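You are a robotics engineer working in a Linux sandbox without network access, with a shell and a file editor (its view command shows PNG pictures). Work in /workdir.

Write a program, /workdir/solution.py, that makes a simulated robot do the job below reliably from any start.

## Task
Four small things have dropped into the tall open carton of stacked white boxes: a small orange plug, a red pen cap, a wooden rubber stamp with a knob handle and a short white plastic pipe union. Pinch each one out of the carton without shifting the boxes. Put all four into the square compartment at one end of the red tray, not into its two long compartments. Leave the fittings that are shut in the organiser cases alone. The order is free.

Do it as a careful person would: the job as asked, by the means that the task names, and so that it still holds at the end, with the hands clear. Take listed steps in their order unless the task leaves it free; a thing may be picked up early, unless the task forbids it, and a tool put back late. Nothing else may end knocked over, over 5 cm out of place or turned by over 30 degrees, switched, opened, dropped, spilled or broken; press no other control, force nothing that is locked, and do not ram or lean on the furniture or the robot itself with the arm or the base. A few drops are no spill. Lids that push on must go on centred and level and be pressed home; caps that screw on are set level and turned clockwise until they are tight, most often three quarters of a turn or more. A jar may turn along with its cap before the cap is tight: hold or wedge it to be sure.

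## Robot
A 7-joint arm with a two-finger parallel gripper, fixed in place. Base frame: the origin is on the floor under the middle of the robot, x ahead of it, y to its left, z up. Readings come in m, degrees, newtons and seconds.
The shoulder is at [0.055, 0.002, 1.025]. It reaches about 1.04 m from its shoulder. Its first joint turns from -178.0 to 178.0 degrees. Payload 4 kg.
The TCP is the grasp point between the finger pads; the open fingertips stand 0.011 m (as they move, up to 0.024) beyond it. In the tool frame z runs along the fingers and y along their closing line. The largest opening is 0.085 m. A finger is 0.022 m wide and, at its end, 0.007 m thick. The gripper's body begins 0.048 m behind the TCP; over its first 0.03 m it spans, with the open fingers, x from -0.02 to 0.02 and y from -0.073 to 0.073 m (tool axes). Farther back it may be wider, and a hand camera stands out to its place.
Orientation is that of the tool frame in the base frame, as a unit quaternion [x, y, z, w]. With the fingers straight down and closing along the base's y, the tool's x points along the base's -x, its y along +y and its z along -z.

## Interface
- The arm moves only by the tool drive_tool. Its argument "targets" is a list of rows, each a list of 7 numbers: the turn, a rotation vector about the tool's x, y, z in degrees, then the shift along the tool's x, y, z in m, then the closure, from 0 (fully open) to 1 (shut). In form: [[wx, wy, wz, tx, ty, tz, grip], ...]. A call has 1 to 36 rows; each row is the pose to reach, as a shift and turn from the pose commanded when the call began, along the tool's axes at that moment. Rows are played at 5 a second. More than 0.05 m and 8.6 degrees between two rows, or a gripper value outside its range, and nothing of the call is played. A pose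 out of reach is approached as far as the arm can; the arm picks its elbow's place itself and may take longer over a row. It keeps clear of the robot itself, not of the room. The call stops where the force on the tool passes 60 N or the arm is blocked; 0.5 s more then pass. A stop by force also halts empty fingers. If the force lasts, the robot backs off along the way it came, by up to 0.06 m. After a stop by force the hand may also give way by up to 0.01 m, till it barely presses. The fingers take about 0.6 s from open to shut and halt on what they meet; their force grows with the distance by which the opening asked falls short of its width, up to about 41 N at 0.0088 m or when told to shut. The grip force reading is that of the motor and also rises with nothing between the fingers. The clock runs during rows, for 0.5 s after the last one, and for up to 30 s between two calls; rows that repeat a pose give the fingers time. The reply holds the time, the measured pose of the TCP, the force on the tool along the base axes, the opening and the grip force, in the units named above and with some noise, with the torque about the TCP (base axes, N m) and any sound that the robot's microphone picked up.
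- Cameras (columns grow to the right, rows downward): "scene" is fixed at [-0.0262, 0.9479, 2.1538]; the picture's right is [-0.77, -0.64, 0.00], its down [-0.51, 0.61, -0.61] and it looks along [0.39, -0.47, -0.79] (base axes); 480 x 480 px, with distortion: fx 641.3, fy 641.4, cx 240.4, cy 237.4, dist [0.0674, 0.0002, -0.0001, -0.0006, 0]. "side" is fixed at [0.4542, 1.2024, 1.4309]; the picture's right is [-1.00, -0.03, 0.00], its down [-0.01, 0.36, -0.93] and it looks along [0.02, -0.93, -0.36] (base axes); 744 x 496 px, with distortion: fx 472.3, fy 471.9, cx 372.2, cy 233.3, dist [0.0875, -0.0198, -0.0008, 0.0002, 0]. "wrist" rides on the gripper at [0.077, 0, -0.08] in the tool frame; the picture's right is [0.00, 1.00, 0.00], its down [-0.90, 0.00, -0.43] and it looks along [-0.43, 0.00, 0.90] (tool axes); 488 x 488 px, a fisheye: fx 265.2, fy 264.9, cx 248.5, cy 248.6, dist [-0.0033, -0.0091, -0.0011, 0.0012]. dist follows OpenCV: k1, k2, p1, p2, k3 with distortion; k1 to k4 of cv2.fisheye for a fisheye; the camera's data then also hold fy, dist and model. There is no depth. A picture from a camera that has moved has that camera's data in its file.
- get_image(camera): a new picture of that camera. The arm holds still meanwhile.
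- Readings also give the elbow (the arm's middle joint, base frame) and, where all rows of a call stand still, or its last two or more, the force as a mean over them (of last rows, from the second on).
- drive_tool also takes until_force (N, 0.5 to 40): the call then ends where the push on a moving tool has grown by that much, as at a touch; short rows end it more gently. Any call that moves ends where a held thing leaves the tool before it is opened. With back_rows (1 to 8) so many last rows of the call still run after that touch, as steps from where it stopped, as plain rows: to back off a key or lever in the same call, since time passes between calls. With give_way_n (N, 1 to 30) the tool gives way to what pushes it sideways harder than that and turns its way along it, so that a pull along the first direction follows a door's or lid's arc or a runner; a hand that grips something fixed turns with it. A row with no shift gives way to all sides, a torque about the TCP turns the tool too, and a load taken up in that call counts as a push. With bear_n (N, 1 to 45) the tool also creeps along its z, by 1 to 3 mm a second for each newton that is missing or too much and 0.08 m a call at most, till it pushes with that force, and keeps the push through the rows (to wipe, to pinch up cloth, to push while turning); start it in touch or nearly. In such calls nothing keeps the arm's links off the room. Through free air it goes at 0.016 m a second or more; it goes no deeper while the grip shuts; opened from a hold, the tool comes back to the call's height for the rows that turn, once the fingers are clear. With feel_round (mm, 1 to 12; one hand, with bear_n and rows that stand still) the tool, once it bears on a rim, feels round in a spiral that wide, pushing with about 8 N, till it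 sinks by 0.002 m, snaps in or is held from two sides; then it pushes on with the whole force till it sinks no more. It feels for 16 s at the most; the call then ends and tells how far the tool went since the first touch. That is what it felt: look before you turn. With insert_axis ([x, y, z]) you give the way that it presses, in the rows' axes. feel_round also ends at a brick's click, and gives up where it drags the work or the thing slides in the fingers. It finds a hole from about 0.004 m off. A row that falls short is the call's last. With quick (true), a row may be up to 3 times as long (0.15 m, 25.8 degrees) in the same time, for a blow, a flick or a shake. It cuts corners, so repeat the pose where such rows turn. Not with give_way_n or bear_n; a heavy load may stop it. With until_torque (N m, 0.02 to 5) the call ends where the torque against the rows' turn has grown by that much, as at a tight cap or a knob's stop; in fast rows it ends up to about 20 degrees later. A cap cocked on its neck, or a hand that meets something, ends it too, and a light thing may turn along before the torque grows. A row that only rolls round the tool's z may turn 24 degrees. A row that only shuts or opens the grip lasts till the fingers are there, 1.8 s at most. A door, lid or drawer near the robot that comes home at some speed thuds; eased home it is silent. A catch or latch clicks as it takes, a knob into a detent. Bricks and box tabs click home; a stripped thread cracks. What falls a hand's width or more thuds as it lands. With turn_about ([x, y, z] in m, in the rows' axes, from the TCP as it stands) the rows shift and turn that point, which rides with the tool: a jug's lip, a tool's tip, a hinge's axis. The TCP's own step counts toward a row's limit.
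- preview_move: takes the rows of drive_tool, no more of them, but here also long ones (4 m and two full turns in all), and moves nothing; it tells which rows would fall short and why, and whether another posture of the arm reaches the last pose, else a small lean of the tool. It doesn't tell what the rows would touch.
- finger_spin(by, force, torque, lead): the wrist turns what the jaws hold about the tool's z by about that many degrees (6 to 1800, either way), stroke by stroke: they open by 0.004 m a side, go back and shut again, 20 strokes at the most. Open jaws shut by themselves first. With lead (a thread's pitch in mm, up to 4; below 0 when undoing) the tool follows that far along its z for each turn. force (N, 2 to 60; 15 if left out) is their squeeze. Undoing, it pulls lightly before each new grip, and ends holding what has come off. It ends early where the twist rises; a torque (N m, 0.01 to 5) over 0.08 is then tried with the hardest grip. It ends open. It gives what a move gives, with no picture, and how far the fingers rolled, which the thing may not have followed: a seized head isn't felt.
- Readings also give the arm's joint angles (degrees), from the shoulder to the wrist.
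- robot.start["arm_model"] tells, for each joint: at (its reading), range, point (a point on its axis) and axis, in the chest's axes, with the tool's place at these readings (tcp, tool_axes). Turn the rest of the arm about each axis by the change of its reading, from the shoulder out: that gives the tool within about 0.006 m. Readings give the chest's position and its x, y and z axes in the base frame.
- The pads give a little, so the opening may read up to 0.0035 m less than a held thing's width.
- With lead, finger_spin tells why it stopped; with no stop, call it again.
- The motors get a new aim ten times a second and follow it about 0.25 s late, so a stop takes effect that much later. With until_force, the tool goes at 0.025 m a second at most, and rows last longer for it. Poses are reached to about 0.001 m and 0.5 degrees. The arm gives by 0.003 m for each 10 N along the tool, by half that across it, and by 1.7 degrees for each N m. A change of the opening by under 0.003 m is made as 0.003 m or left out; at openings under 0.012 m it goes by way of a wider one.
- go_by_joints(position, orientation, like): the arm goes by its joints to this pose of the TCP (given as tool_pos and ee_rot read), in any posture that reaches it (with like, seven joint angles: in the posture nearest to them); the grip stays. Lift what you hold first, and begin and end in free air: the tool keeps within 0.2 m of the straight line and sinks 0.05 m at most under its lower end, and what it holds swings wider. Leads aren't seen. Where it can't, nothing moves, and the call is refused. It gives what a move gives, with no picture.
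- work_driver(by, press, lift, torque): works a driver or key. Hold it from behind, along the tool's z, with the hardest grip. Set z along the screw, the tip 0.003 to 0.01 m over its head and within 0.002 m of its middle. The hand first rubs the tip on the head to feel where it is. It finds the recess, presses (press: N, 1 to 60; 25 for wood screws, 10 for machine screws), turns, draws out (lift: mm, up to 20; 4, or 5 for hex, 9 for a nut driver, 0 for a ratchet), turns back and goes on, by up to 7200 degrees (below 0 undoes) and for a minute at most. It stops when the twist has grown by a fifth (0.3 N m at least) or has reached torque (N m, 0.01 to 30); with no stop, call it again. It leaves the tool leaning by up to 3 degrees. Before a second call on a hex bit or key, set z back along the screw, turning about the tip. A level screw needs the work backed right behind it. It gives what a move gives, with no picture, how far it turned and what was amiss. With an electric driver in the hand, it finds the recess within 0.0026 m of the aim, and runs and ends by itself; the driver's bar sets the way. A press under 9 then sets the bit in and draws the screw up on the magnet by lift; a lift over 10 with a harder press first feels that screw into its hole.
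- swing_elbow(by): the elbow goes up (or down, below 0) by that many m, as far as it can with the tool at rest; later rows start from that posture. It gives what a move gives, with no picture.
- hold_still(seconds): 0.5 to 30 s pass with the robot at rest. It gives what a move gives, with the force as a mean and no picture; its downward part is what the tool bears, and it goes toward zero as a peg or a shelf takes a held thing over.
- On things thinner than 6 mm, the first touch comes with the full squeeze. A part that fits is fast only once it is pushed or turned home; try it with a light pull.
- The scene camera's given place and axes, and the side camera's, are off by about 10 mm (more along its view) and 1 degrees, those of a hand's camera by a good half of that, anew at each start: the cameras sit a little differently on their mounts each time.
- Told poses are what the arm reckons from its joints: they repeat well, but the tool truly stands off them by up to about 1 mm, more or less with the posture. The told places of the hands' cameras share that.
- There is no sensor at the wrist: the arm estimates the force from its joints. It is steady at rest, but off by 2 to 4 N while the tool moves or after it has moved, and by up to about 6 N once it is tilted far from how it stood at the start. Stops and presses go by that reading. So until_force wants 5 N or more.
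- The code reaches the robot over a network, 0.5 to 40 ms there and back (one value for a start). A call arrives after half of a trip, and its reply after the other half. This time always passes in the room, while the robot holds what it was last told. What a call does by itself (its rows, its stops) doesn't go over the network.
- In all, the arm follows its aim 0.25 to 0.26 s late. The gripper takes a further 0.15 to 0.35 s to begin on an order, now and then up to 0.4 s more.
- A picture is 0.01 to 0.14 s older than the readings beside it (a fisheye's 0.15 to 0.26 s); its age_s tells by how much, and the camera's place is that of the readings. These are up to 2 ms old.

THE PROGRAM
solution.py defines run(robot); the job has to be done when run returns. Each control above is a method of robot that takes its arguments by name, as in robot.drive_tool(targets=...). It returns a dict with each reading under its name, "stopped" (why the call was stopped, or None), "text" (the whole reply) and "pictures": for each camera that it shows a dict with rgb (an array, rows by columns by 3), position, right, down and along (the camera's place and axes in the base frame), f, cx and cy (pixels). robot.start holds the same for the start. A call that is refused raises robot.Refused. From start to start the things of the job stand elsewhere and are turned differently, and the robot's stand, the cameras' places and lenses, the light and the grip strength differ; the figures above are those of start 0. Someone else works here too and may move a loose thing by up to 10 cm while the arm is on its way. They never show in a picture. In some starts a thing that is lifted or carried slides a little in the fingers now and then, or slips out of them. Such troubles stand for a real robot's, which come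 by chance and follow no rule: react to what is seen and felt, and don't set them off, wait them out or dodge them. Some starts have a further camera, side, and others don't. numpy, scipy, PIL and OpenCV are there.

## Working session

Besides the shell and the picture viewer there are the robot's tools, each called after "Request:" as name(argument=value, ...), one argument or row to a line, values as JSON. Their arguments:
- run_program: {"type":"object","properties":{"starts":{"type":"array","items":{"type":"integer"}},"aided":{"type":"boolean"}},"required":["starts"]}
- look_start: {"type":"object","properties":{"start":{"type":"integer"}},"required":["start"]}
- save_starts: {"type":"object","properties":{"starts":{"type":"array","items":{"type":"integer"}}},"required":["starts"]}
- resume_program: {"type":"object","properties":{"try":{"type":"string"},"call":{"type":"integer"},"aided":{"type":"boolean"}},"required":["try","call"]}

Start 0 reads:
time_s: 0.0
tool_pos: [0.3711, 0.0341, 1.1292]
ee_rot: [0.0, 1.0, 0.0, 0.001]
wrist_force: [0.0, 0.0, 0.0]
wrist_torque: [0.0, 0.0, 0.0]
gripper_width: 0.0853
grip_force: 0.1
joint angles: [-108.5, -31.9, -67.7, 90.0, -29.9, 101.5, -142.3]
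elbow: [0.123, 0.2191, 1.379]
chest position: [-0.0001, 0.0002, 1.0249]
chest axes: [[1.0, 0.0, 0.0], [0.0, 1.0, 0.0], [0.0, 0.0, 1.0]]
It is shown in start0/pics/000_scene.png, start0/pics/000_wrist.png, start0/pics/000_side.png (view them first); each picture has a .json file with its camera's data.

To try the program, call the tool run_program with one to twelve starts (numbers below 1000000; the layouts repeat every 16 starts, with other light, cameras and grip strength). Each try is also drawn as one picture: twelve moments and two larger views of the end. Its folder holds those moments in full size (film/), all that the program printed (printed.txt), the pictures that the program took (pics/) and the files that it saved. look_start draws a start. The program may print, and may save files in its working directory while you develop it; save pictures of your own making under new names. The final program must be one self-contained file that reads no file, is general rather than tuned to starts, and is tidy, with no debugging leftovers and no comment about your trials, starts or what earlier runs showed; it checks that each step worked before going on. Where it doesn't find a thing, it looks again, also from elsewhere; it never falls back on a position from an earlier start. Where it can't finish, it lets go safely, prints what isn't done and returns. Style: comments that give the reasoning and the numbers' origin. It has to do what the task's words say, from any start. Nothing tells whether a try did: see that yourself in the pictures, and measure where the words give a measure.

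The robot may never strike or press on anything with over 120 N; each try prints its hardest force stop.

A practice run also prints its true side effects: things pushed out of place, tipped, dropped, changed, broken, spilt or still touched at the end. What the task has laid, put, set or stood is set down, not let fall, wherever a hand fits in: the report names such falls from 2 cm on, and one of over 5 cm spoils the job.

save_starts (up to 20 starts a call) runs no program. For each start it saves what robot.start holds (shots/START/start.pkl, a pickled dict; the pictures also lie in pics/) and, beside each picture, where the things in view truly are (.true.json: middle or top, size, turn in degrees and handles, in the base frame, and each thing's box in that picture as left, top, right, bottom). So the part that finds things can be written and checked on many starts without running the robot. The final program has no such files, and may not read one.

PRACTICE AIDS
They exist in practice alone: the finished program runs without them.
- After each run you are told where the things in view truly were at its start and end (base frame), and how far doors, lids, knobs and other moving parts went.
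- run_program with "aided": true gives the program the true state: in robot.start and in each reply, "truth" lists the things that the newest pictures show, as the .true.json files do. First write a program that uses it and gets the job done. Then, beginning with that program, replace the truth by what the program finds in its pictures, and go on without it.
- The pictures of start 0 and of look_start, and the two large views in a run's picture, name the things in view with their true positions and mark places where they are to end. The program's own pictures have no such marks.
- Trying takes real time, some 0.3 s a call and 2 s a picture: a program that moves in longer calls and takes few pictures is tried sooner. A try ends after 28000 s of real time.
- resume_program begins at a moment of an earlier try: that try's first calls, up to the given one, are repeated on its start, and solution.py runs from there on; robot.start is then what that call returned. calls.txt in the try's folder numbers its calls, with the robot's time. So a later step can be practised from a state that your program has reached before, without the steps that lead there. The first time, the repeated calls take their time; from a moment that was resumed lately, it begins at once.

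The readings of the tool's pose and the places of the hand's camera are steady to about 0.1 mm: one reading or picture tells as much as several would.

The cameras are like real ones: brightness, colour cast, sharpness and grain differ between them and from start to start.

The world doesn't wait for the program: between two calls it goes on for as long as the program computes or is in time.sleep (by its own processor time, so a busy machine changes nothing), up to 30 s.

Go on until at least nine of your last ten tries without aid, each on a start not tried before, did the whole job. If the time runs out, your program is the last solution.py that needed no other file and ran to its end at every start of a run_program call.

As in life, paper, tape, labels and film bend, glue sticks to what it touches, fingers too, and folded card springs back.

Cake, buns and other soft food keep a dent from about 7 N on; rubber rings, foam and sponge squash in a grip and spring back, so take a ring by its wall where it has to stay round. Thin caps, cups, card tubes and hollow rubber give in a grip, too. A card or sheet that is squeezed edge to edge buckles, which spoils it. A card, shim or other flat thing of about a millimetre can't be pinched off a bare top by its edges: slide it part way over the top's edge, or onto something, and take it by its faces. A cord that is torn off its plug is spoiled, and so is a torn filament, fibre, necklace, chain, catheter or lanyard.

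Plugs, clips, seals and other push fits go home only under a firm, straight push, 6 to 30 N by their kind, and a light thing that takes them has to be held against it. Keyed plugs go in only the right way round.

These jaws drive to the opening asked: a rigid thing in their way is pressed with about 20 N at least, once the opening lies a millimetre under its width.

```bash
cd /workdir; ls -laR . | head -50; cat start0/pics/*.json; nproc; free -g; python3 -c "import cv2, scipy, numpy; print(cv2.__version__, scipy.__version__, numpy.__version__)"; pip list 2>/dev/null
```

```text
.:
total 16
drwxr-xr-x  4 agent agent 4096 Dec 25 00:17 .
drwxr-xr-x 22 root  root  4096 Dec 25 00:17 ..
drwxr-xr-x  2 agent agent 4096 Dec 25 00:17 pics
drwxr-xr-x  3 agent agent 4096 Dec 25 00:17 start0

./pics:
total 8
drwxr-xr-x 2 agent agent 4096 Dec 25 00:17 .
drwxr-xr-x 4 agent agent 4096 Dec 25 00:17 ..

./start0:
total 12
drwxr-xr-x 3 agent agent 4096 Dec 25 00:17 .
drwxr-xr-x 4 agent agent 4096 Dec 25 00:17 ..
drwxr-xr-x 2 agent agent 4096 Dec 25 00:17 pics

./start0/pics:
total 1304
drwxr-xr-x 2 agent agent   4096 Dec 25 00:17 .
drwxr-xr-x 3 agent agent   4096 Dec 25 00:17 ..
-rw-r--r-- 1 agent agent    276 Jan  1  1970 000_scene.json
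-rw-r--r-- 1 agent agent 347298 Jan  1  1970 000_scene.png
-rw-r--r-- 1 agent agent    277 Jan  1  1970 000_side.json
-rw-r--r-- 1 agent agent 629566 Jan  1  1970 000_side.png
-rw-r--r-- 1 agent agent    271 Jan  1  1970 000_wrist.json
-rw-r--r-- 1 agent agent 332554 Jan  1  1970 000_wrist.png
{"position": [-0.0262, 0.9479, 2.1538], "right": [-0.7692, -0.639, 0.0], "down": [-0.5074, 0.6107, -0.608], "along": [0.3885, -0.4676, -0.794], "f": 641.3, "cx": 240.4, "cy": 237.4, "fy": 641.4, "dist": [0.0674, 0.0002, -0.0001, -0.0006, 0], "model": "radial", "age_s": 0.117}{"position": [0.4542, 1.2024, 1.4309], "right": [-0.9997, -0.0258, 0.0], "down": [-0.0094, 0.3634, -0.9316], "along": [0.024, -0.9313, -0.3635], "f": 472.3, "cx": 372.2, "cy": 233.3, "fy": 471.9, "dist": [0.0875, -0.0198, -0.0008, 0.0002, 0], "model": "radial", "age_s": 0.092}{"position": [0.2931, 0.0337, 1.2088], "right": [0.0014, 1.0, 0.0], "down": [0.9016, -0.0012, 0.4326], "along": [0.4326, -0.0005, -0.9016], "f": 265.2, "cx": 248.5, "cy": 248.6, "fy": 264.9, "dist": [-0.0033, -0.0091, -0.0011, 0.0012], "model": "fisheye", "age_s": 0.221}2
               total        used        free      shared  buff/cache   available
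Mem:               3           0           3           0           0           3
Swap:              0           0           0
4.12.0 1.16.1 2.3.5
```

View /workdir/start0/pics/000_scene.png

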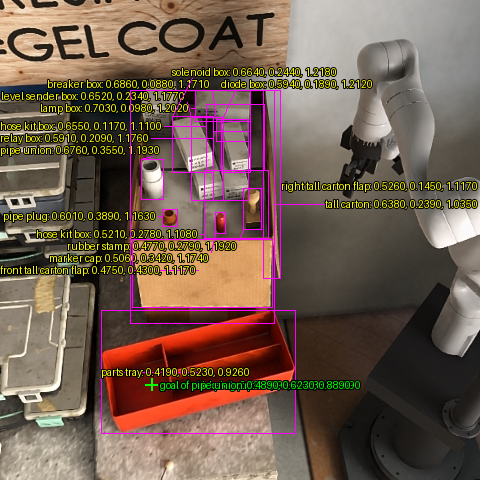

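View /workdir/start0/pics/000_wrist.png

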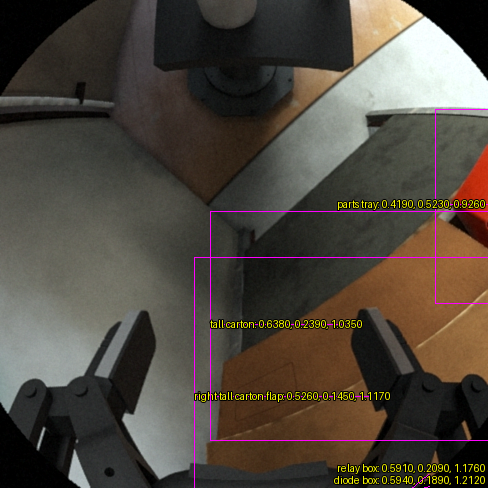

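View /workdir/start0/pics/000_side.png

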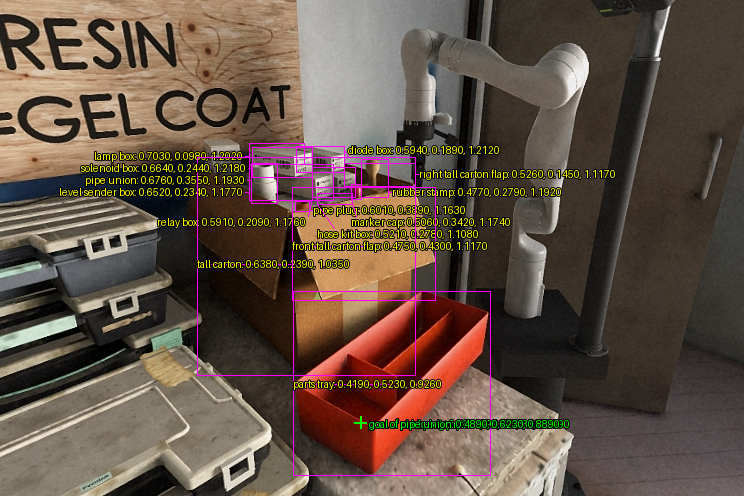

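Request:
save_starts(
  starts=[0,1,2,3,4,5,6,7,8,9,10,11,12,13,14,15],
)

```text
shots/0: start.pkl, pics/000_scene.true.json, pics/000_wrist.true.json, pics/000_side.true.json
shots/1: start.pkl, pics/000_scene.true.json, pics/000_wrist.true.json, pics/000_side.true.json
shots/2: start.pkl, pics/000_scene.true.json, pics/000_wrist.true.json, pics/000_side.true.json
shots/3: start.pkl, pics/000_scene.true.json, pics/000_wrist.true.json, pics/000_side.true.json
shots/4: start.pkl, pics/000_scene.true.json, pics/000_wrist.true.json, pics/000_side.true.json
shots/5: start.pkl, pics/000_scene.true.json, pics/000_wrist.true.json, pics/000_side.true.json
shots/6: start.pkl, pics/000_scene.true.json, pics/000_wrist.true.json, pics/000_side.true.json
shots/7: start.pkl, pics/000_scene.true.json, pics/000_wrist.true.json, pics/000_side.true.json
shots/8: start.pkl, pics/000_scene.true.json, pics/000_wrist.true.json, pics/000_side.true.json
shots/9: start.pkl, pics/000_scene.true.json, pics/000_wrist.true.json, pics/000_side.true.json
shots/10: start.pkl, pics/000_scene.true.json, pics/000_wrist.true.json, pics/000_side.true.json
shots/11: start.pkl, pics/000_scene.true.json, pics/000_wrist.true.json, pics/000_side.true.json
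shots/12: start.pkl, pics/000_scene.true.json, pics/000_wrist.true.json, pics/000_side.true.json
shots/13: start.pkl, pics/000_scene.true.json, pics/000_wrist.true.json, pics/000_side.true.json
shots/14: start.pkl, pics/000_scene.true.json, pics/000_wrist.true.json, pics/000_side.true.json
shots/15: start.pkl, pics/000_scene.true.json, pics/000_wrist.true.json, pics/000_side.true.json
```

```bash
cd /workdir; ls shots/0 shots/0/pics; cat shots/0/pics/000_scene.true.json; echo; python3 -c "
import pickle
d=pickle.load(open('shots/0/start.pkl','rb'))
for k,v in d.items():
    if k=='pictures':
        for c,p in v.items(): print(c,{a:(b if a!='rgb' else b.shape) for a,b in p.items()})
    else: print(k,repr(v))
"; python3 --version; python3 -c "import torch" ; python3 -c "import sklearn"; python3 -c "import matplotlib"; which gcc g++ cc
```

```text
shots/0:
pics
start.pkl

shots/0/pics:
000_scene.json
000_scene.png
000_scene.true.json
000_side.json
000_side.png
000_side.true.json
000_wrist.json
000_wrist.png
000_wrist.true.json
{"time_s": 0.0, "things": [{"name": "pipe plug", "centre": [0.601, 0.389, 1.163], "size": [0.032, 0.03, 0.02], "yaw": -135.0, "tilt": 0, "foot_top_z": [1.153, 1.173], "box": [162, 209, 177, 226]}, {"name": "parts tray", "centre": [0.419, 0.523, 0.926], "size": [0.37, 0.148, 0.088], "yaw": 55.0, "tilt": 0, "foot_top_z": [0.882, 0.97], "box": [101, 310, 295, 433]}, {"name": "rubber stamp", "centre": [0.477, 0.279, 1.192], "size": [0.062, 0.03, 0.078], "yaw": -45.0, "tilt": 0, "foot_top_z": [1.153, 1.231], "box": [243, 188, 261, 229]}, {"name": "marker cap", "centre": [0.506, 0.342, 1.174], "size": [0.018, 0.02, 0.042], "yaw": -135.0, "tilt": 0, "foot_top_z": [1.153, 1.195], "box": [215, 212, 225, 233]}, {"name": "pipe union", "centre": [0.676, 0.355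, 1.193], "size": [0.044, 0.044, 0.08], "yaw": 95.0, "tilt": 0, "foot_top_z": [1.153, 1.233], "box": [141, 159, 163, 199]}, {"name": "right tall carton flap", "centre": [0.526, 0.145, 1.117], "handles": [[0.52, 0.14, 1.063]], "moves": "turns", "axis": [0.64, -0.77, 0.0], "pivot": [0.533, 0.152, 1.19], "now": 262.0, "shut_open": [0.0, 190.0], "box": [263, 90, 280, 278]}, {"name": "diode box", "centre": [0.594, 0.189, 1.212], "size": [0.04, 0.11, 0.032], "yaw": -129.0, "tilt": 2, "foot_top_z": [1.194, 1.23], "box": [221, 121, 250, 172]}, {"name": "relay box", "centre": [0.591, 0.209, 1.176], "size": [0.05, 0.16, 0.04], "yaw": -131.0, "tilt": 2, "foot_top_z": [1.153, 1.198], "box": [213, 131, 248, 200]}, {"name": "hose kit box", "centre": [0.521, 0.278, 1.108], "size": [0.126, 0.205, 0.089], "yaw": -140.0, "tilt": 0, "foot_top_z": [1.064, 1.153], "box": [204, 170, 268, 238]}, {"name": "hose kit box", "centre": [0.655, 0.117, 1.11], "size": [0.126, 0.205, 0.092], "yaw": -140.0, "tilt": 0, "foot_top_z": [1.064, 1.156], "box": [206, 104, 264, 170]}, {"name": "breaker box", "centre": [0.686, 0.088, 1.171], "size": [0.07, 0.13, 0.03], "yaw": -140.0, "tilt": 0, "foot_top_z": [1.156, 1.186], "box": [216, 119, 248, 141]}, {"name": "lamp box", "centre": [0.703, 0.098, 1.202], "size": [0.06, 0.12, 0.032], "yaw": -53.0, "tilt": 0, "foot_top_z": [1.186, 1.218], "box": [195, 90, 250, 121]}, {"name": "level sender box", "centre": [0.652, 0.234, 1.177], "size": [0.05, 0.2, 0.042], "yaw": -126.0, "tilt": 0, "foot_top_z": [1.156, 1.198], "box": [191, 117, 223, 200]}, {"name": "tall carton", "centre": [0.638, 0.239, 1.035], "size": [0.309, 0.456, 0.306], "yaw": -135.0, "tilt": 0, "foot_top_z": [0.882, 1.188], "box": [130, 90, 274, 323]}, {"name": "solenoid box", "centre": [0.664, 0.244, 1.218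], "size": [0.052, 0.115, 0.04], "yaw": -122.0, "tilt": 0, "foot_top_z": [1.198, 1.238], "box": [172, 116, 213, 172]}, {"name": "front tall carton flap", "centre": [0.475, 0.43, 1.117], "handles": [[0.456, 0.448, 1.064]], "moves": "turns", "axis": [-0.77, -0.64, 0.0], "pivot": [0.499, 0.405, 1.185], "now": 243.5, "shut_open": [0.0, 190.0], "box": [132, 239, 272, 307]}]}
stopped None
text 'time_s: 0.0\ntool_pos: [0.3711, 0.0341, 1.1292]\nee_rot: [0.0, 1.0, 0.0, 0.001]\nwrist_force: [0.0, 0.0, 0.0]\nwrist_torque: [0.0, 0.0, 0.0]\ngripper_width: 0.0853\ngrip_force: 0.1\njoint angles: [-108.5, -31.9, -67.7, 90.0, -29.9, 101.5, -142.3]\nelbow: [0.123, 0.2191, 1.379]\nchest position: [-0.0001, 0.0002, 1.0249]\nchest axes: [[1.0, 0.0, 0.0], [0.0, 1.0, 0.0], [0.0, 0.0, 1.0]]'
time_s 0.0
tool_pos [0.3711, 0.0341, 1.1292]
ee_rot [0.0, 1.0, 0.0, 0.001]
wrist_force [0.0, 0.0, 0.0]
wrist_torque [0.0, 0.0, 0.0]
gripper_width 0.0853
grip_force 0.1
joint angles [-108.5, -31.9, -67.7, 90.0, -29.9, 101.5, -142.3]
elbow [0.123, 0.2191, 1.379]
chest position [-0.0001, 0.0002, 1.0249]
chest axes [[1.0, 0.0, 0.0], [0.0, 1.0, 0.0], [0.0, 0.0, 1.0]]
scene {'position': array([-0.0262,  0.9479,  2.1538]), 'right': array([-0.7692, -0.639 ,  0.    ]), 'down': array([-0.5074,  0.6107, -0.608 ]), 'along': array([ 0.3885, -0.4676, -0.794 ]), 'f': 641.3, 'cx': 240.4, 'cy': 237.4, 'fy': 641.4, 'dist': array([ 0.0674,  0.0002, -0.0001, -0.0006,  0.    ]), 'model': 'radial', 'age_s': 0.117, 'rgb': (480, 480, 3)}
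wrist {'position': array([0.2931, 0.0337, 1.2088]), 'right': array([0.0014, 1.    , 0.    ]), 'down': array([ 0.9016, -0.0012,  0.4326]), 'along': array([ 4.326e-01, -5.000e-04, -9.016e-01]), 'f': 265.2, 'cx': 248.5, 'cy': 248.6, 'fy': 264.9, 'dist': array([-0.0033, -0.0091, -0.0011,  0.0012]), 'model': 'fisheye', 'age_s': 0.221, 'rgb': (488, 488, 3)}
side {'position': array([0.4542, 1.2024, 1.4309]), 'right': array([-0.9997, -0.0258,  0.    ]), 'down': array([-0.0094,  0.3634, -0.9316]), 'along': array([ 0.024 , -0.9313, -0.3635]), 'f': 472.3, 'cx': 372.2, 'cy': 233.3, 'fy': 471.9, 'dist': array([ 0.0875, -0.0198, -0.0008,  0.0002,  0.    ]), 'model': 'radial', 'age_s': 0.092, 'rgb': (496, 744, 3)}
arm_model {'at': [-108.53, -31.9, -67.67, 90.04, -29.95, 101.5, -142.26], 'range': [[-175.0, 175.0], [-126.0, 126.0], [-175.0, 175.0], [2.0, 145.0], [-175.0, 175.0], [-117.0, 117.0], [-175.0, 175.0]], 'point': [[0.06, 0.0, -0.1284], [0.0549, 0.0017, 0.0], [0.0842, 0.1092, 0.1786], [0.1234, 0.2186, 0.3541], [0.2887, 0.0974, 0.3927], [0.3708, 0.034, 0.4139], [0.3711, 0.0341, 0.2465]], 'axis': [[0.0, 0.0, 1.0], [0.9482, -0.3178, 0.0], [-0.168, -0.5011, -0.8489], [0.6099, 0.6238, -0.4889], [-0.7744, 0.6002, -0.2003], [0.6125, 0.7904, 0.0003], [-0.0009, 0.0004, 1.0]], 'slides': [False, False, False, False, False, False, False], 'tcp': [0.3712, 0.034, 0.1044], 'tool_axes': [[-1.0, 0.0006, -0.0009], [0.0006, 1.0, -0.0004], [0.0009, -0.0004, -1.0]]}
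Python 3.13.15Traceback (most recent call last):
  File "<string>", line 1, in <module>
    import torch
ModuleNotFoundError: No module named 'torch'
Traceback (most recent call last):
  File "<string>", line 1, in <module>
    import sklearn
ModuleNotFoundError: No module named 'sklearn'
Traceback (most recent call last):
  File "<string>", line 1, in <module>
    import matplotlib
ModuleNotFoundError: No module named 'matplotlib'
which: no gcc in (/usr/local/sbin:/usr/local/bin:/usr/sbin:/usr/bin:/sbin:/bin)
which: no g++ in (/usr/local/sbin:/usr/local/bin:/usr/sbin:/usr/bin:/sbin:/bin)
which: no cc in (/usr/local/sbin:/usr/local/bin:/usr/sbin:/usr/bin:/sbin:/bin)
```

```bash
cd /workdir; mkdir -p dev; cat > dev/summ.py <<'E'
import pickle,json,numpy as np,cv2
ims=[];sd=[]
for s in range(16):
    d=pickle.load(open(f'shots/{s}/start.pkl','rb'))
    print('==',s,d['tool_pos'],d['ee_rot'],d['joint angles'],d['chest position'],list(d['pictures']))
    for c in ('scene','side'):
        if c in d['pictures']:
            p=d['pictures'][c];print('  ',c,p['position'],p['along'],p['f'],p['rgb'].shape)
    T={}
    for c in d['pictures']:
        for t in json.load(open(f'shots/{s}/pics/000_{c}.true.json'))['things']:
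            T[t['name']]=t
    for n in ['pipe plug','marker cap','rubber stamp','pipe union','parts tray','tall carton']:
        t=T.get(n)
        print('    ',n,t and (t['centre'],t['size'],t['yaw'],t['tilt'],t['foot_top_z']))
    ims.append(d['pictures']['scene']['rgb'])
    if 'side' in d['pictures']: sd.append(d['pictures']['side']['rgb'])
for k in range(4):
    g=np.vstack([np.hstack([cv2.resize(ims[4*k+2*i+j],(720,720),interpolation=cv2.INTER_CUBIC) for j in range(2)]) for i in range(2)])
    cv2.imwrite(f'dev/sc{k}.png',g[:,:,::-1])
E
python3 dev/summ.py
```

```text
== 0 [0.3711, 0.0341, 1.1292] [0.0, 1.0, 0.0, 0.001] [-108.5, -31.9, -67.7, 90.0, -29.9, 101.5, -142.3] [-0.0001, 0.0002, 1.0249] ['scene', 'wrist', 'side']
   scene [-0.0262  0.9479  2.1538] [ 0.3885 -0.4676 -0.794 ] 641.3 (480, 480, 3)
   side [0.4542 1.2024 1.4309] [ 0.024  -0.9313 -0.3635] 472.3 (496, 744, 3)
     pipe plug ([0.601, 0.389, 1.163], [0.032, 0.03, 0.02], -135.0, 0, [1.153, 1.173])
     marker cap ([0.506, 0.342, 1.174], [0.018, 0.02, 0.042], -135.0, 0, [1.153, 1.195])
     rubber stamp ([0.477, 0.279, 1.192], [0.062, 0.03, 0.078], -45.0, 0, [1.153, 1.231])
     pipe union ([0.676, 0.355, 1.193], [0.044, 0.044, 0.08], 95.0, 0, [1.153, 1.233])
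     parts tray ([0.419, 0.523, 0.926], [0.37, 0.148, 0.088], 55.0, 0, [0.882, 0.97])
     tall carton ([0.638, 0.239, 1.035], [0.309, 0.456, 0.306], -135.0, 0, [0.882, 1.188])
== 1 [0.374, -0.0105, 1.1291] [0.0, 1.0, -0.001, 0.001] [-115.4, -29.8, -69.7, 89.9, -28.2, 99.9, -136.8] [0.0, -0.0, 1.0249] ['scene', 'wrist', 'side']
   scene [1.0059 0.7133 1.8185] [-0.5647 -0.4183 -0.7114] 485.7 (480, 480, 3)
   side [0.7002 1.5311 1.4589] [-0.1865 -0.9456 -0.2667] 688.7 (496, 744, 3)
     pipe plug ([0.672, 0.318, 1.163], [0.032, 0.03, 0.02], -135.0, 0, [1.153, 1.173])
     marker cap ([0.577, 0.271, 1.174], [0.018, 0.02, 0.042], -135.0, 0, [1.153, 1.195])
     rubber stamp ([0.548, 0.209, 1.192], [0.062, 0.03, 0.078], -45.0, 0, [1.153, 1.231])
     pipe union ([0.75, 0.267, 1.193], [0.044, 0.044, 0.08], 146.0, 0, [1.153, 1.233])
     parts tray ([0.453, 0.552, 0.926], [0.37, 0.148, 0.088], -135.0, 0, [0.882, 0.97])
     tall carton ([0.709, 0.168, 1.035], [0.309, 0.456, 0.306], -135.0, 0, [0.882, 1.188])
== 2 [0.4756, 0.1361, 1.129] [0.001, 1.0, 0.0, 0.0] [-7.8, 21.5, -40.9, 69.8, 13.9, 93.5, 149.7] [-0.0, 0.0003, 1.0248] ['scene', 'wrist', 'side']
   scene [1.1216 0.2827 1.8102] [-0.554  -0.3708 -0.7453] 404.0 (480, 480, 3)
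   side [1.4963 0.6922 1.5478] [-0.7291 -0.5933 -0.3412] 688.7 (496, 744, 3)
     pipe plug ([0.65, -0.15, 1.163], [0.032, 0.03, 0.02], -180.0, 0, [1.153, 1.173])
     marker cap ([0.55, -0.116, 1.174], [0.018, 0.02, 0.042], -180.0, 0, [1.153, 1.195])
     rubber stamp ([0.494, -0.116, 1.192], [0.062, 0.03, 0.078], -173.0, 0, [1.153, 1.231])
     pipe union ([0.672, -0.314, 1.196], [0.044, 0.044, 0.08], -50.0, 0, [1.156, 1.236])
     parts tray ([0.642, 0.165, 0.926], [0.37, 0.148, 0.088], -4.0, 0, [0.882, 0.97])
     tall carton ([0.57, -0.282, 1.035], [0.309, 0.456, 0.306], -180.0, 0, [0.882, 1.188])
== 3 [0.3734, -0.0167, 1.129] [0.0, 1.0, -0.001, 0.0] [109.6, -36.2, 64.5, 92.8, 33.1, 102.4, 137.8] [-0.0001, -0.0, 1.0248] ['scene', 'wrist', 'side']
   scene [0.2057 0.7538 1.9389] [ 0.2646 -0.4872 -0.8322] 419.0 (480, 480, 3)
   side [-0.2321  0.7611  1.4983] [ 0.8089 -0.4391 -0.3909] 523.7 (496, 744, 3)
     pipe plug ([0.672, 0.318, 1.163], [0.032, 0.03, 0.02], -135.0, 0, [1.153, 1.173])
     marker cap ([0.577, 0.271, 1.174], [0.018, 0.02, 0.042], -135.0, 0, [1.153, 1.195])
     rubber stamp ([0.548, 0.209, 1.192], [0.062, 0.03, 0.078], -45.0, 0, [1.153, 1.231])
     pipe union ([0.798, 0.218, 1.196], [0.044, 0.044, 0.08], -37.0, 0, [1.156, 1.236])
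     parts tray ([0.453, 0.552, 0.926], [0.37, 0.148, 0.088], -135.0, 0, [0.882, 0.97])
     tall carton ([0.709, 0.168, 1.035], [0.309, 0.456, 0.306], -135.0, 0, [0.882, 1.188])
== 4 [0.3706, 0.0395, 1.1293] [-0.001, 1.0, 0.001, 0.001] [-107.7, -32.1, -67.5, 90.0, -30.2, 101.7, -142.9] [0.0002, -0.0002, 1.0247] ['scene', 'wrist', 'side']
   scene [0.062  0.9382 1.8331] [ 0.4127 -0.5589 -0.7193] 448.7 (480, 480, 3)
   side [-0.3836  0.6185  1.4953] [ 0.9078 -0.2009 -0.3681] 564.8 (496, 744, 3)
     pipe plug ([0.636, 0.424, 1.163], [0.032, 0.03, 0.02], -135.0, 0, [1.153, 1.173])
     marker cap ([0.542, 0.377, 1.174], [0.018, 0.02, 0.042], -135.0, 0, [1.153, 1.195])
     rubber stamp ([0.506, 0.334, 1.192], [0.062, 0.03, 0.078], 59.0, 0, [1.153, 1.231])
     pipe union ([0.744, 0.357, 1.193], [0.044, 0.044, 0.08], -125.0, 0, [1.153, 1.233])
     parts tray ([0.417, 0.658, 0.926], [0.37, 0.148, 0.088], -135.0, 0, [0.882, 0.97])
     tall carton ([0.673, 0.274, 1.035], [0.309, 0.456, 0.306], -135.0, 0, [0.882, 1.188])
== 5 [0.4926, -0.0791, 1.1292] [0.0, 1.0, 0.0, 0.0] [8.7, 18.1, 28.9, 71.1, -8.6, 92.9, -161.5] [-0.0001, 0.0, 1.0249] ['scene', 'wrist', 'side']
   scene [-0.1671  0.4577  1.7011] [ 0.7302 -0.2997 -0.614 ] 454.1 (480, 480, 3)
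   side [-0.1713  1.1052  1.5783] [ 0.5364 -0.7806 -0.321 ] 688.7 (496, 744, 3)
     pipe plug ([0.566, 0.283, 1.163], [0.032, 0.03, 0.02], -45.0, 0, [1.153, 1.173])
     marker cap ([0.613, 0.188, 1.174], [0.018, 0.02, 0.042], -45.0, 0, [1.153, 1.195])
     rubber stamp ([0.675, 0.159, 1.192], [0.062, 0.03, 0.078], 45.0, 0, [1.153, 1.231])
     pipe union ([0.627, 0.389, 1.193], [0.044, 0.044, 0.08], 70.0, 0, [1.153, 1.233])
     parts tray ([0.332, 0.064, 0.926], [0.37, 0.148, 0.088], -45.0, 0, [0.882, 0.97])
     tall carton None
== 6 [0.4988, 0.011, 0.9833] [0.0, 1.0, 0.0, 0.0] [-39.8, 38.5, -70.7, 91.0, 37.0, 77.3, 144.5] [-0.0, -0.0001, 1.0248] ['scene', 'wrist', 'side']
   scene [0.0931 0.9545 1.7339] [ 0.345  -0.6689 -0.6585] 420.5 (480, 480, 3)
   side [0.8468 1.0993 1.5017] [-0.3619 -0.8243 -0.4355] 477.6 (496, 744, 3)
     pipe plug ([0.636, 0.354, 1.163], [0.032, 0.03, 0.02], -135.0, 0, [1.153, 1.173])
     marker cap ([0.542, 0.307, 1.174], [0.018, 0.02, 0.042], -135.0, 0, [1.153, 1.195])
     rubber stamp ([0.491, 0.28, 1.192], [0.062, 0.03, 0.078], 116.0, 0, [1.153, 1.231])
     pipe union ([0.736, 0.292, 1.193], [0.044, 0.044, 0.08], 8.0, 0, [1.153, 1.233])
     parts tray ([0.424, 0.525, 0.926], [0.37, 0.148, 0.088], -118.0, 0, [0.882, 0.97])
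     tall carton ([0.673, 0.204, 1.035], [0.309, 0.456, 0.306], -135.0, 0, [0.882, 1.188])
== 7 [0.3726, -0.0253, 1.1294] [0.0, 1.0, 0.001, 0.0] [-70.3, 31.1, -106.7, 89.8, 30.0, 98.6, 146.0] [-0.0001, -0.0001, 1.0248] ['scene', 'wrist', 'side']
   scene [-0.1479  0.4983  1.7707] [ 0.6913 -0.2661 -0.6718] 456.4 (480, 480, 3)
   side [ 0.9921 -0.7358  1.661 ] [-0.4923  0.7766 -0.3932] 688.7 (496, 744, 3)
     pipe plug ([0.566, 0.354, 1.163], [0.032, 0.03, 0.02], -45.0, 0, [1.153, 1.173])
     marker cap ([0.613, 0.259, 1.174], [0.018, 0.02, 0.042], -45.0, 0, [1.153, 1.195])
     rubber stamp ([0.675, 0.23, 1.192], [0.062, 0.03, 0.078], 45.0, 0, [1.153, 1.231])
     pipe union ([0.629, 0.46, 1.193], [0.044, 0.044, 0.08], 122.0, 0, [1.153, 1.233])
     parts tray ([0.332, 0.134, 0.926], [0.37, 0.148, 0.088], -45.0, 0, [0.882, 0.97])
     tall carton None
== 8 [0.3732, 0.0048, 1.129] [0.0, 1.0, 0.0, 0.0] [106.4, -28.0, 69.9, 92.9, 26.3, 96.7, 144.4] [-0.0002, 0.0, 1.0247] ['scene', 'wrist', 'side']
   scene [0.4311 1.0547 1.7073] [-0.0329 -0.7509 -0.6596] 405.0 (480, 480, 3)
   side [-0.2763  1.2595  1.6228] [ 0.5345 -0.756  -0.378 ] 688.7 (496, 744, 3)
     pipe plug ([0.601, 0.318, 1.163], [0.032, 0.03, 0.02], -135.0, 0, [1.153, 1.173])
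     marker cap ([0.506, 0.271, 1.174], [0.018, 0.02, 0.042], -135.0, 0, [1.153, 1.195])
     rubber stamp ([0.477, 0.209, 1.192], [0.062, 0.03, 0.078], -45.0, 0, [1.153, 1.231])
     pipe union ([0.696, 0.267, 1.193], [0.044, 0.044, 0.08], -20.0, 0, [1.153, 1.233])
     parts tray ([0.378, 0.503, 0.926], [0.37, 0.148, 0.088], -149.0, 0, [0.882, 0.97])
     tall carton ([0.638, 0.168, 1.035], [0.309, 0.456, 0.306], -135.0, 0, [0.882, 1.188])
== 9 [0.3728, 0.005, 1.1286] [0.003, 1.0, -0.003, -0.002] [-112.3, -29.8, -69.7, 90.0, -27.9, 99.9, -140.1] [0.0001, -0.0001, 1.025] ['scene', 'wrist', 'side']
   scene [0.6701 0.1705 1.8122] [-0.3498 -0.6364 -0.6875] 429.9 (480, 480, 3)
   side [ 1.1968 -0.561   1.4966] [-0.8804  0.1815 -0.4381] 458.6 (496, 744, 3)
     pipe plug ([0.354, -0.566, 1.163], [0.032, 0.03, 0.02], 135.0, 0, [1.153, 1.173])
     marker cap ([0.307, -0.471, 1.174], [0.018, 0.02, 0.042], 135.0, 0, [1.153, 1.195])
     rubber stamp ([0.271, -0.419, 1.192], [0.062, 0.03, 0.078], 166.0, 0, [1.153, 1.231])
     pipe union ([0.241, -0.702, 1.196], [0.044, 0.044, 0.08], -38.0, 0, [1.156, 1.236])
     parts tray ([0.587, -0.346, 0.926], [0.37, 0.148, 0.088], 135.0, 0, [0.882, 0.97])
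     tall carton None
== 10 [0.3729, 0.0076, 1.1298] [0.0, 1.0, 0.001, 0.001] [68.3, 36.7, 120.9, 92.9, -32.3, 105.5, -131.1] [0.0002, -0.0001, 1.0248] ['scene', 'wrist', 'side']
   scene [0.7631 1.0063 1.7079] [-0.286  -0.7012 -0.653 ] 416.5 (480, 480, 3)
   side [0.0363 1.0902 1.4274] [ 0.4384 -0.8337 -0.3357] 520.6 (496, 744, 3)
     pipe plug ([0.636, 0.354, 1.163], [0.032, 0.03, 0.02], -135.0, 0, [1.153, 1.173])
     marker cap ([0.542, 0.307, 1.174], [0.018, 0.02, 0.042], -135.0, 0, [1.153, 1.195])
     rubber stamp ([0.513, 0.244, 1.192], [0.062, 0.03, 0.078], -45.0, 0, [1.153, 1.231])
     pipe union ([0.729, 0.293, 1.193], [0.044, 0.044, 0.08], -63.0, 0, [1.153, 1.233])
     parts tray ([0.436, 0.529, 0.926], [0.37, 0.148, 0.088], -145.0, 0, [0.882, 0.97])
     tall carton ([0.673, 0.204, 1.035], [0.309, 0.456, 0.306], -135.0, 0, [0.882, 1.188])
== 11 [0.373, -0.0128, 1.1289] [0.002, 1.0, 0.0, -0.001] [-67.4, 32.0, -107.4, 89.9, 30.7, 99.2, 142.4] [0.0001, -0.0001, 1.0247] ['scene', 'wrist', 'side']
   scene [-0.1198  0.6887  1.8376] [ 0.6498 -0.347  -0.6762] 488.0 (480, 480, 3)
   side [0.9953 1.025  1.5031] [-0.5686 -0.713  -0.4102] 523.7 (496, 744, 3)
     pipe plug ([0.672, 0.318, 1.163], [0.032, 0.03, 0.02], -135.0, 0, [1.153, 1.173])
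     marker cap ([0.577, 0.271, 1.174], [0.018, 0.02, 0.042], -135.0, 0, [1.153, 1.195])
     rubber stamp ([0.549, 0.223, 1.192], [0.062, 0.03, 0.078], -37.0, 0, [1.153, 1.231])
     pipe union ([0.75, 0.277, 1.193], [0.044, 0.044, 0.08], -99.0, 0, [1.153, 1.233])
     parts tray ([0.455, 0.528, 0.926], [0.37, 0.148, 0.088], -1.0, 0, [0.882, 0.97])
     tall carton ([0.709, 0.168, 1.035], [0.309, 0.456, 0.306], -135.0, 0, [0.882, 1.188])
== 12 [0.4833, 0.1114, 1.1297] [0.001, 1.0, 0.0, 0.001] [-15.9, 23.6, -50.3, 69.6, 18.0, 94.5, 149.6] [-0.0, 0.0, 1.0248] ['scene', 'wrist', 'side']
   scene [1.5994 0.366  1.7779] [-0.7809 -0.3389 -0.5248] 625.2 (480, 480, 3)
   side [ 1.3597 -0.3979  1.509 ] [-0.8263  0.4361 -0.3564] 657.3 (496, 744, 3)
     pipe plug ([0.7, -0.2, 1.163], [0.032, 0.03, 0.02], -180.0, 0, [1.153, 1.173])
     marker cap ([0.6, -0.166, 1.174], [0.018, 0.02, 0.042], -180.0, 0, [1.153, 1.195])
     rubber stamp ([0.535, -0.19, 1.192], [0.062, 0.03, 0.078], -90.0, 0, [1.153, 1.231])
     pipe union ([0.726, -0.303, 1.193], [0.044, 0.044, 0.08], 163.0, 0, [1.153, 1.233])
     parts tray ([0.71, 0.12, 0.926], [0.37, 0.148, 0.088], 180.0, 0, [0.882, 0.97])
     tall carton None
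== 13 [0.3725, 0.0182, 1.1295] [0.0, 1.0, -0.001, 0.0] [70.6, 36.5, 120.6, 92.9, -32.0, 105.2, -133.5] [-0.0002, 0.0001, 1.0248] ['scene', 'wrist', 'side']
   scene [0.8266 1.2613 1.9544] [-0.2575 -0.7055 -0.6603] 588.0 (480, 480, 3)
   side [0.2243 1.161  1.5015] [ 0.2798 -0.8585 -0.4298] 478.1 (496, 744, 3)
     pipe plug ([0.636, 0.354, 1.163], [0.032, 0.03, 0.02], -135.0, 0, [1.153, 1.173])
     marker cap ([0.542, 0.307, 1.174], [0.018, 0.02, 0.042], -135.0, 0, [1.153, 1.195])
     rubber stamp ([0.498, 0.264, 1.192], [0.062, 0.03, 0.078], 112.0, 0, [1.153, 1.231])
     pipe union ([0.716, 0.317, 1.193], [0.044, 0.044, 0.08], -59.0, 0, [1.153, 1.233])
     parts tray ([0.434, 0.535, 0.926], [0.37, 0.148, 0.088], 58.0, 0, [0.882, 0.97])
     tall carton ([0.673, 0.204, 1.035], [0.309, 0.456, 0.306], -135.0, 0, [0.882, 1.188])
== 14 [0.3732, 0.0066, 1.1293] [0.002, 1.0, -0.001, 0.0] [71.4, -4.2, 66.6, 92.9, 4.0, 88.8, 174.8] [-0.0001, 0.0001, 1.0249] ['scene', 'wrist', 'side']
   scene [0.2652 0.8951 1.8674] [ 0.1228 -0.5815 -0.8042] 417.3 (480, 480, 3)
   side [0.7626 1.1032 1.5047] [-0.3453 -0.8282 -0.4415] 469.8 (496, 744, 3)
     pipe plug ([0.601, 0.318, 1.163], [0.032, 0.03, 0.02], -135.0, 0, [1.153, 1.173])
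     marker cap ([0.506, 0.271, 1.174], [0.018, 0.02, 0.042], -135.0, 0, [1.153, 1.195])
     rubber stamp ([0.477, 0.209, 1.192], [0.062, 0.03, 0.078], -45.0, 0, [1.153, 1.231])
     pipe union ([0.688, 0.274, 1.193], [0.044, 0.044, 0.08], 98.0, 0, [1.153, 1.233])
     parts tray ([0.382, 0.552, 0.926], [0.37, 0.148, 0.088], -135.0, 0, [0.882, 0.97])
     tall carton ([0.638, 0.168, 1.035], [0.309, 0.456, 0.306], -135.0, 0, [0.882, 1.188])
== 15 [0.3698, 0.0429, 1.1292] [0.0, 1.0, 0.0, 0.0] [84.6, 25.6, 113.7, 93.0, -23.6, 97.2, -151.7] [0.0002, -0.0001, 1.0248] ['scene', 'wrist', 'side']
   scene [0.7063 1.1791 1.618 ] [-0.2511 -0.7823 -0.57  ] 412.0 (480, 480, 3)
   side [-0.1435  1.0715  1.4609] [ 0.6678 -0.6657 -0.333 ] 579.6 (496, 744, 3)
     pipe plug ([0.636, 0.424, 1.163], [0.032, 0.03, 0.02], -135.0, 0, [1.153, 1.173])
     marker cap ([0.542, 0.377, 1.174], [0.018, 0.02, 0.042], -135.0, 0, [1.153, 1.195])
     rubber stamp ([0.513, 0.315, 1.192], [0.062, 0.03, 0.078], -45.0, 0, [1.153, 1.231])
     pipe union ([0.701, 0.401, 1.193], [0.044, 0.044, 0.08], -37.0, 0, [1.153, 1.233])
     parts tray ([0.417, 0.658, 0.926], [0.37, 0.148, 0.088], -135.0, 0, [0.882, 0.97])
     tall carton ([0.673, 0.274, 1.035], [0.309, 0.456, 0.306], -135.0, 0, [0.882, 1.188])
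```

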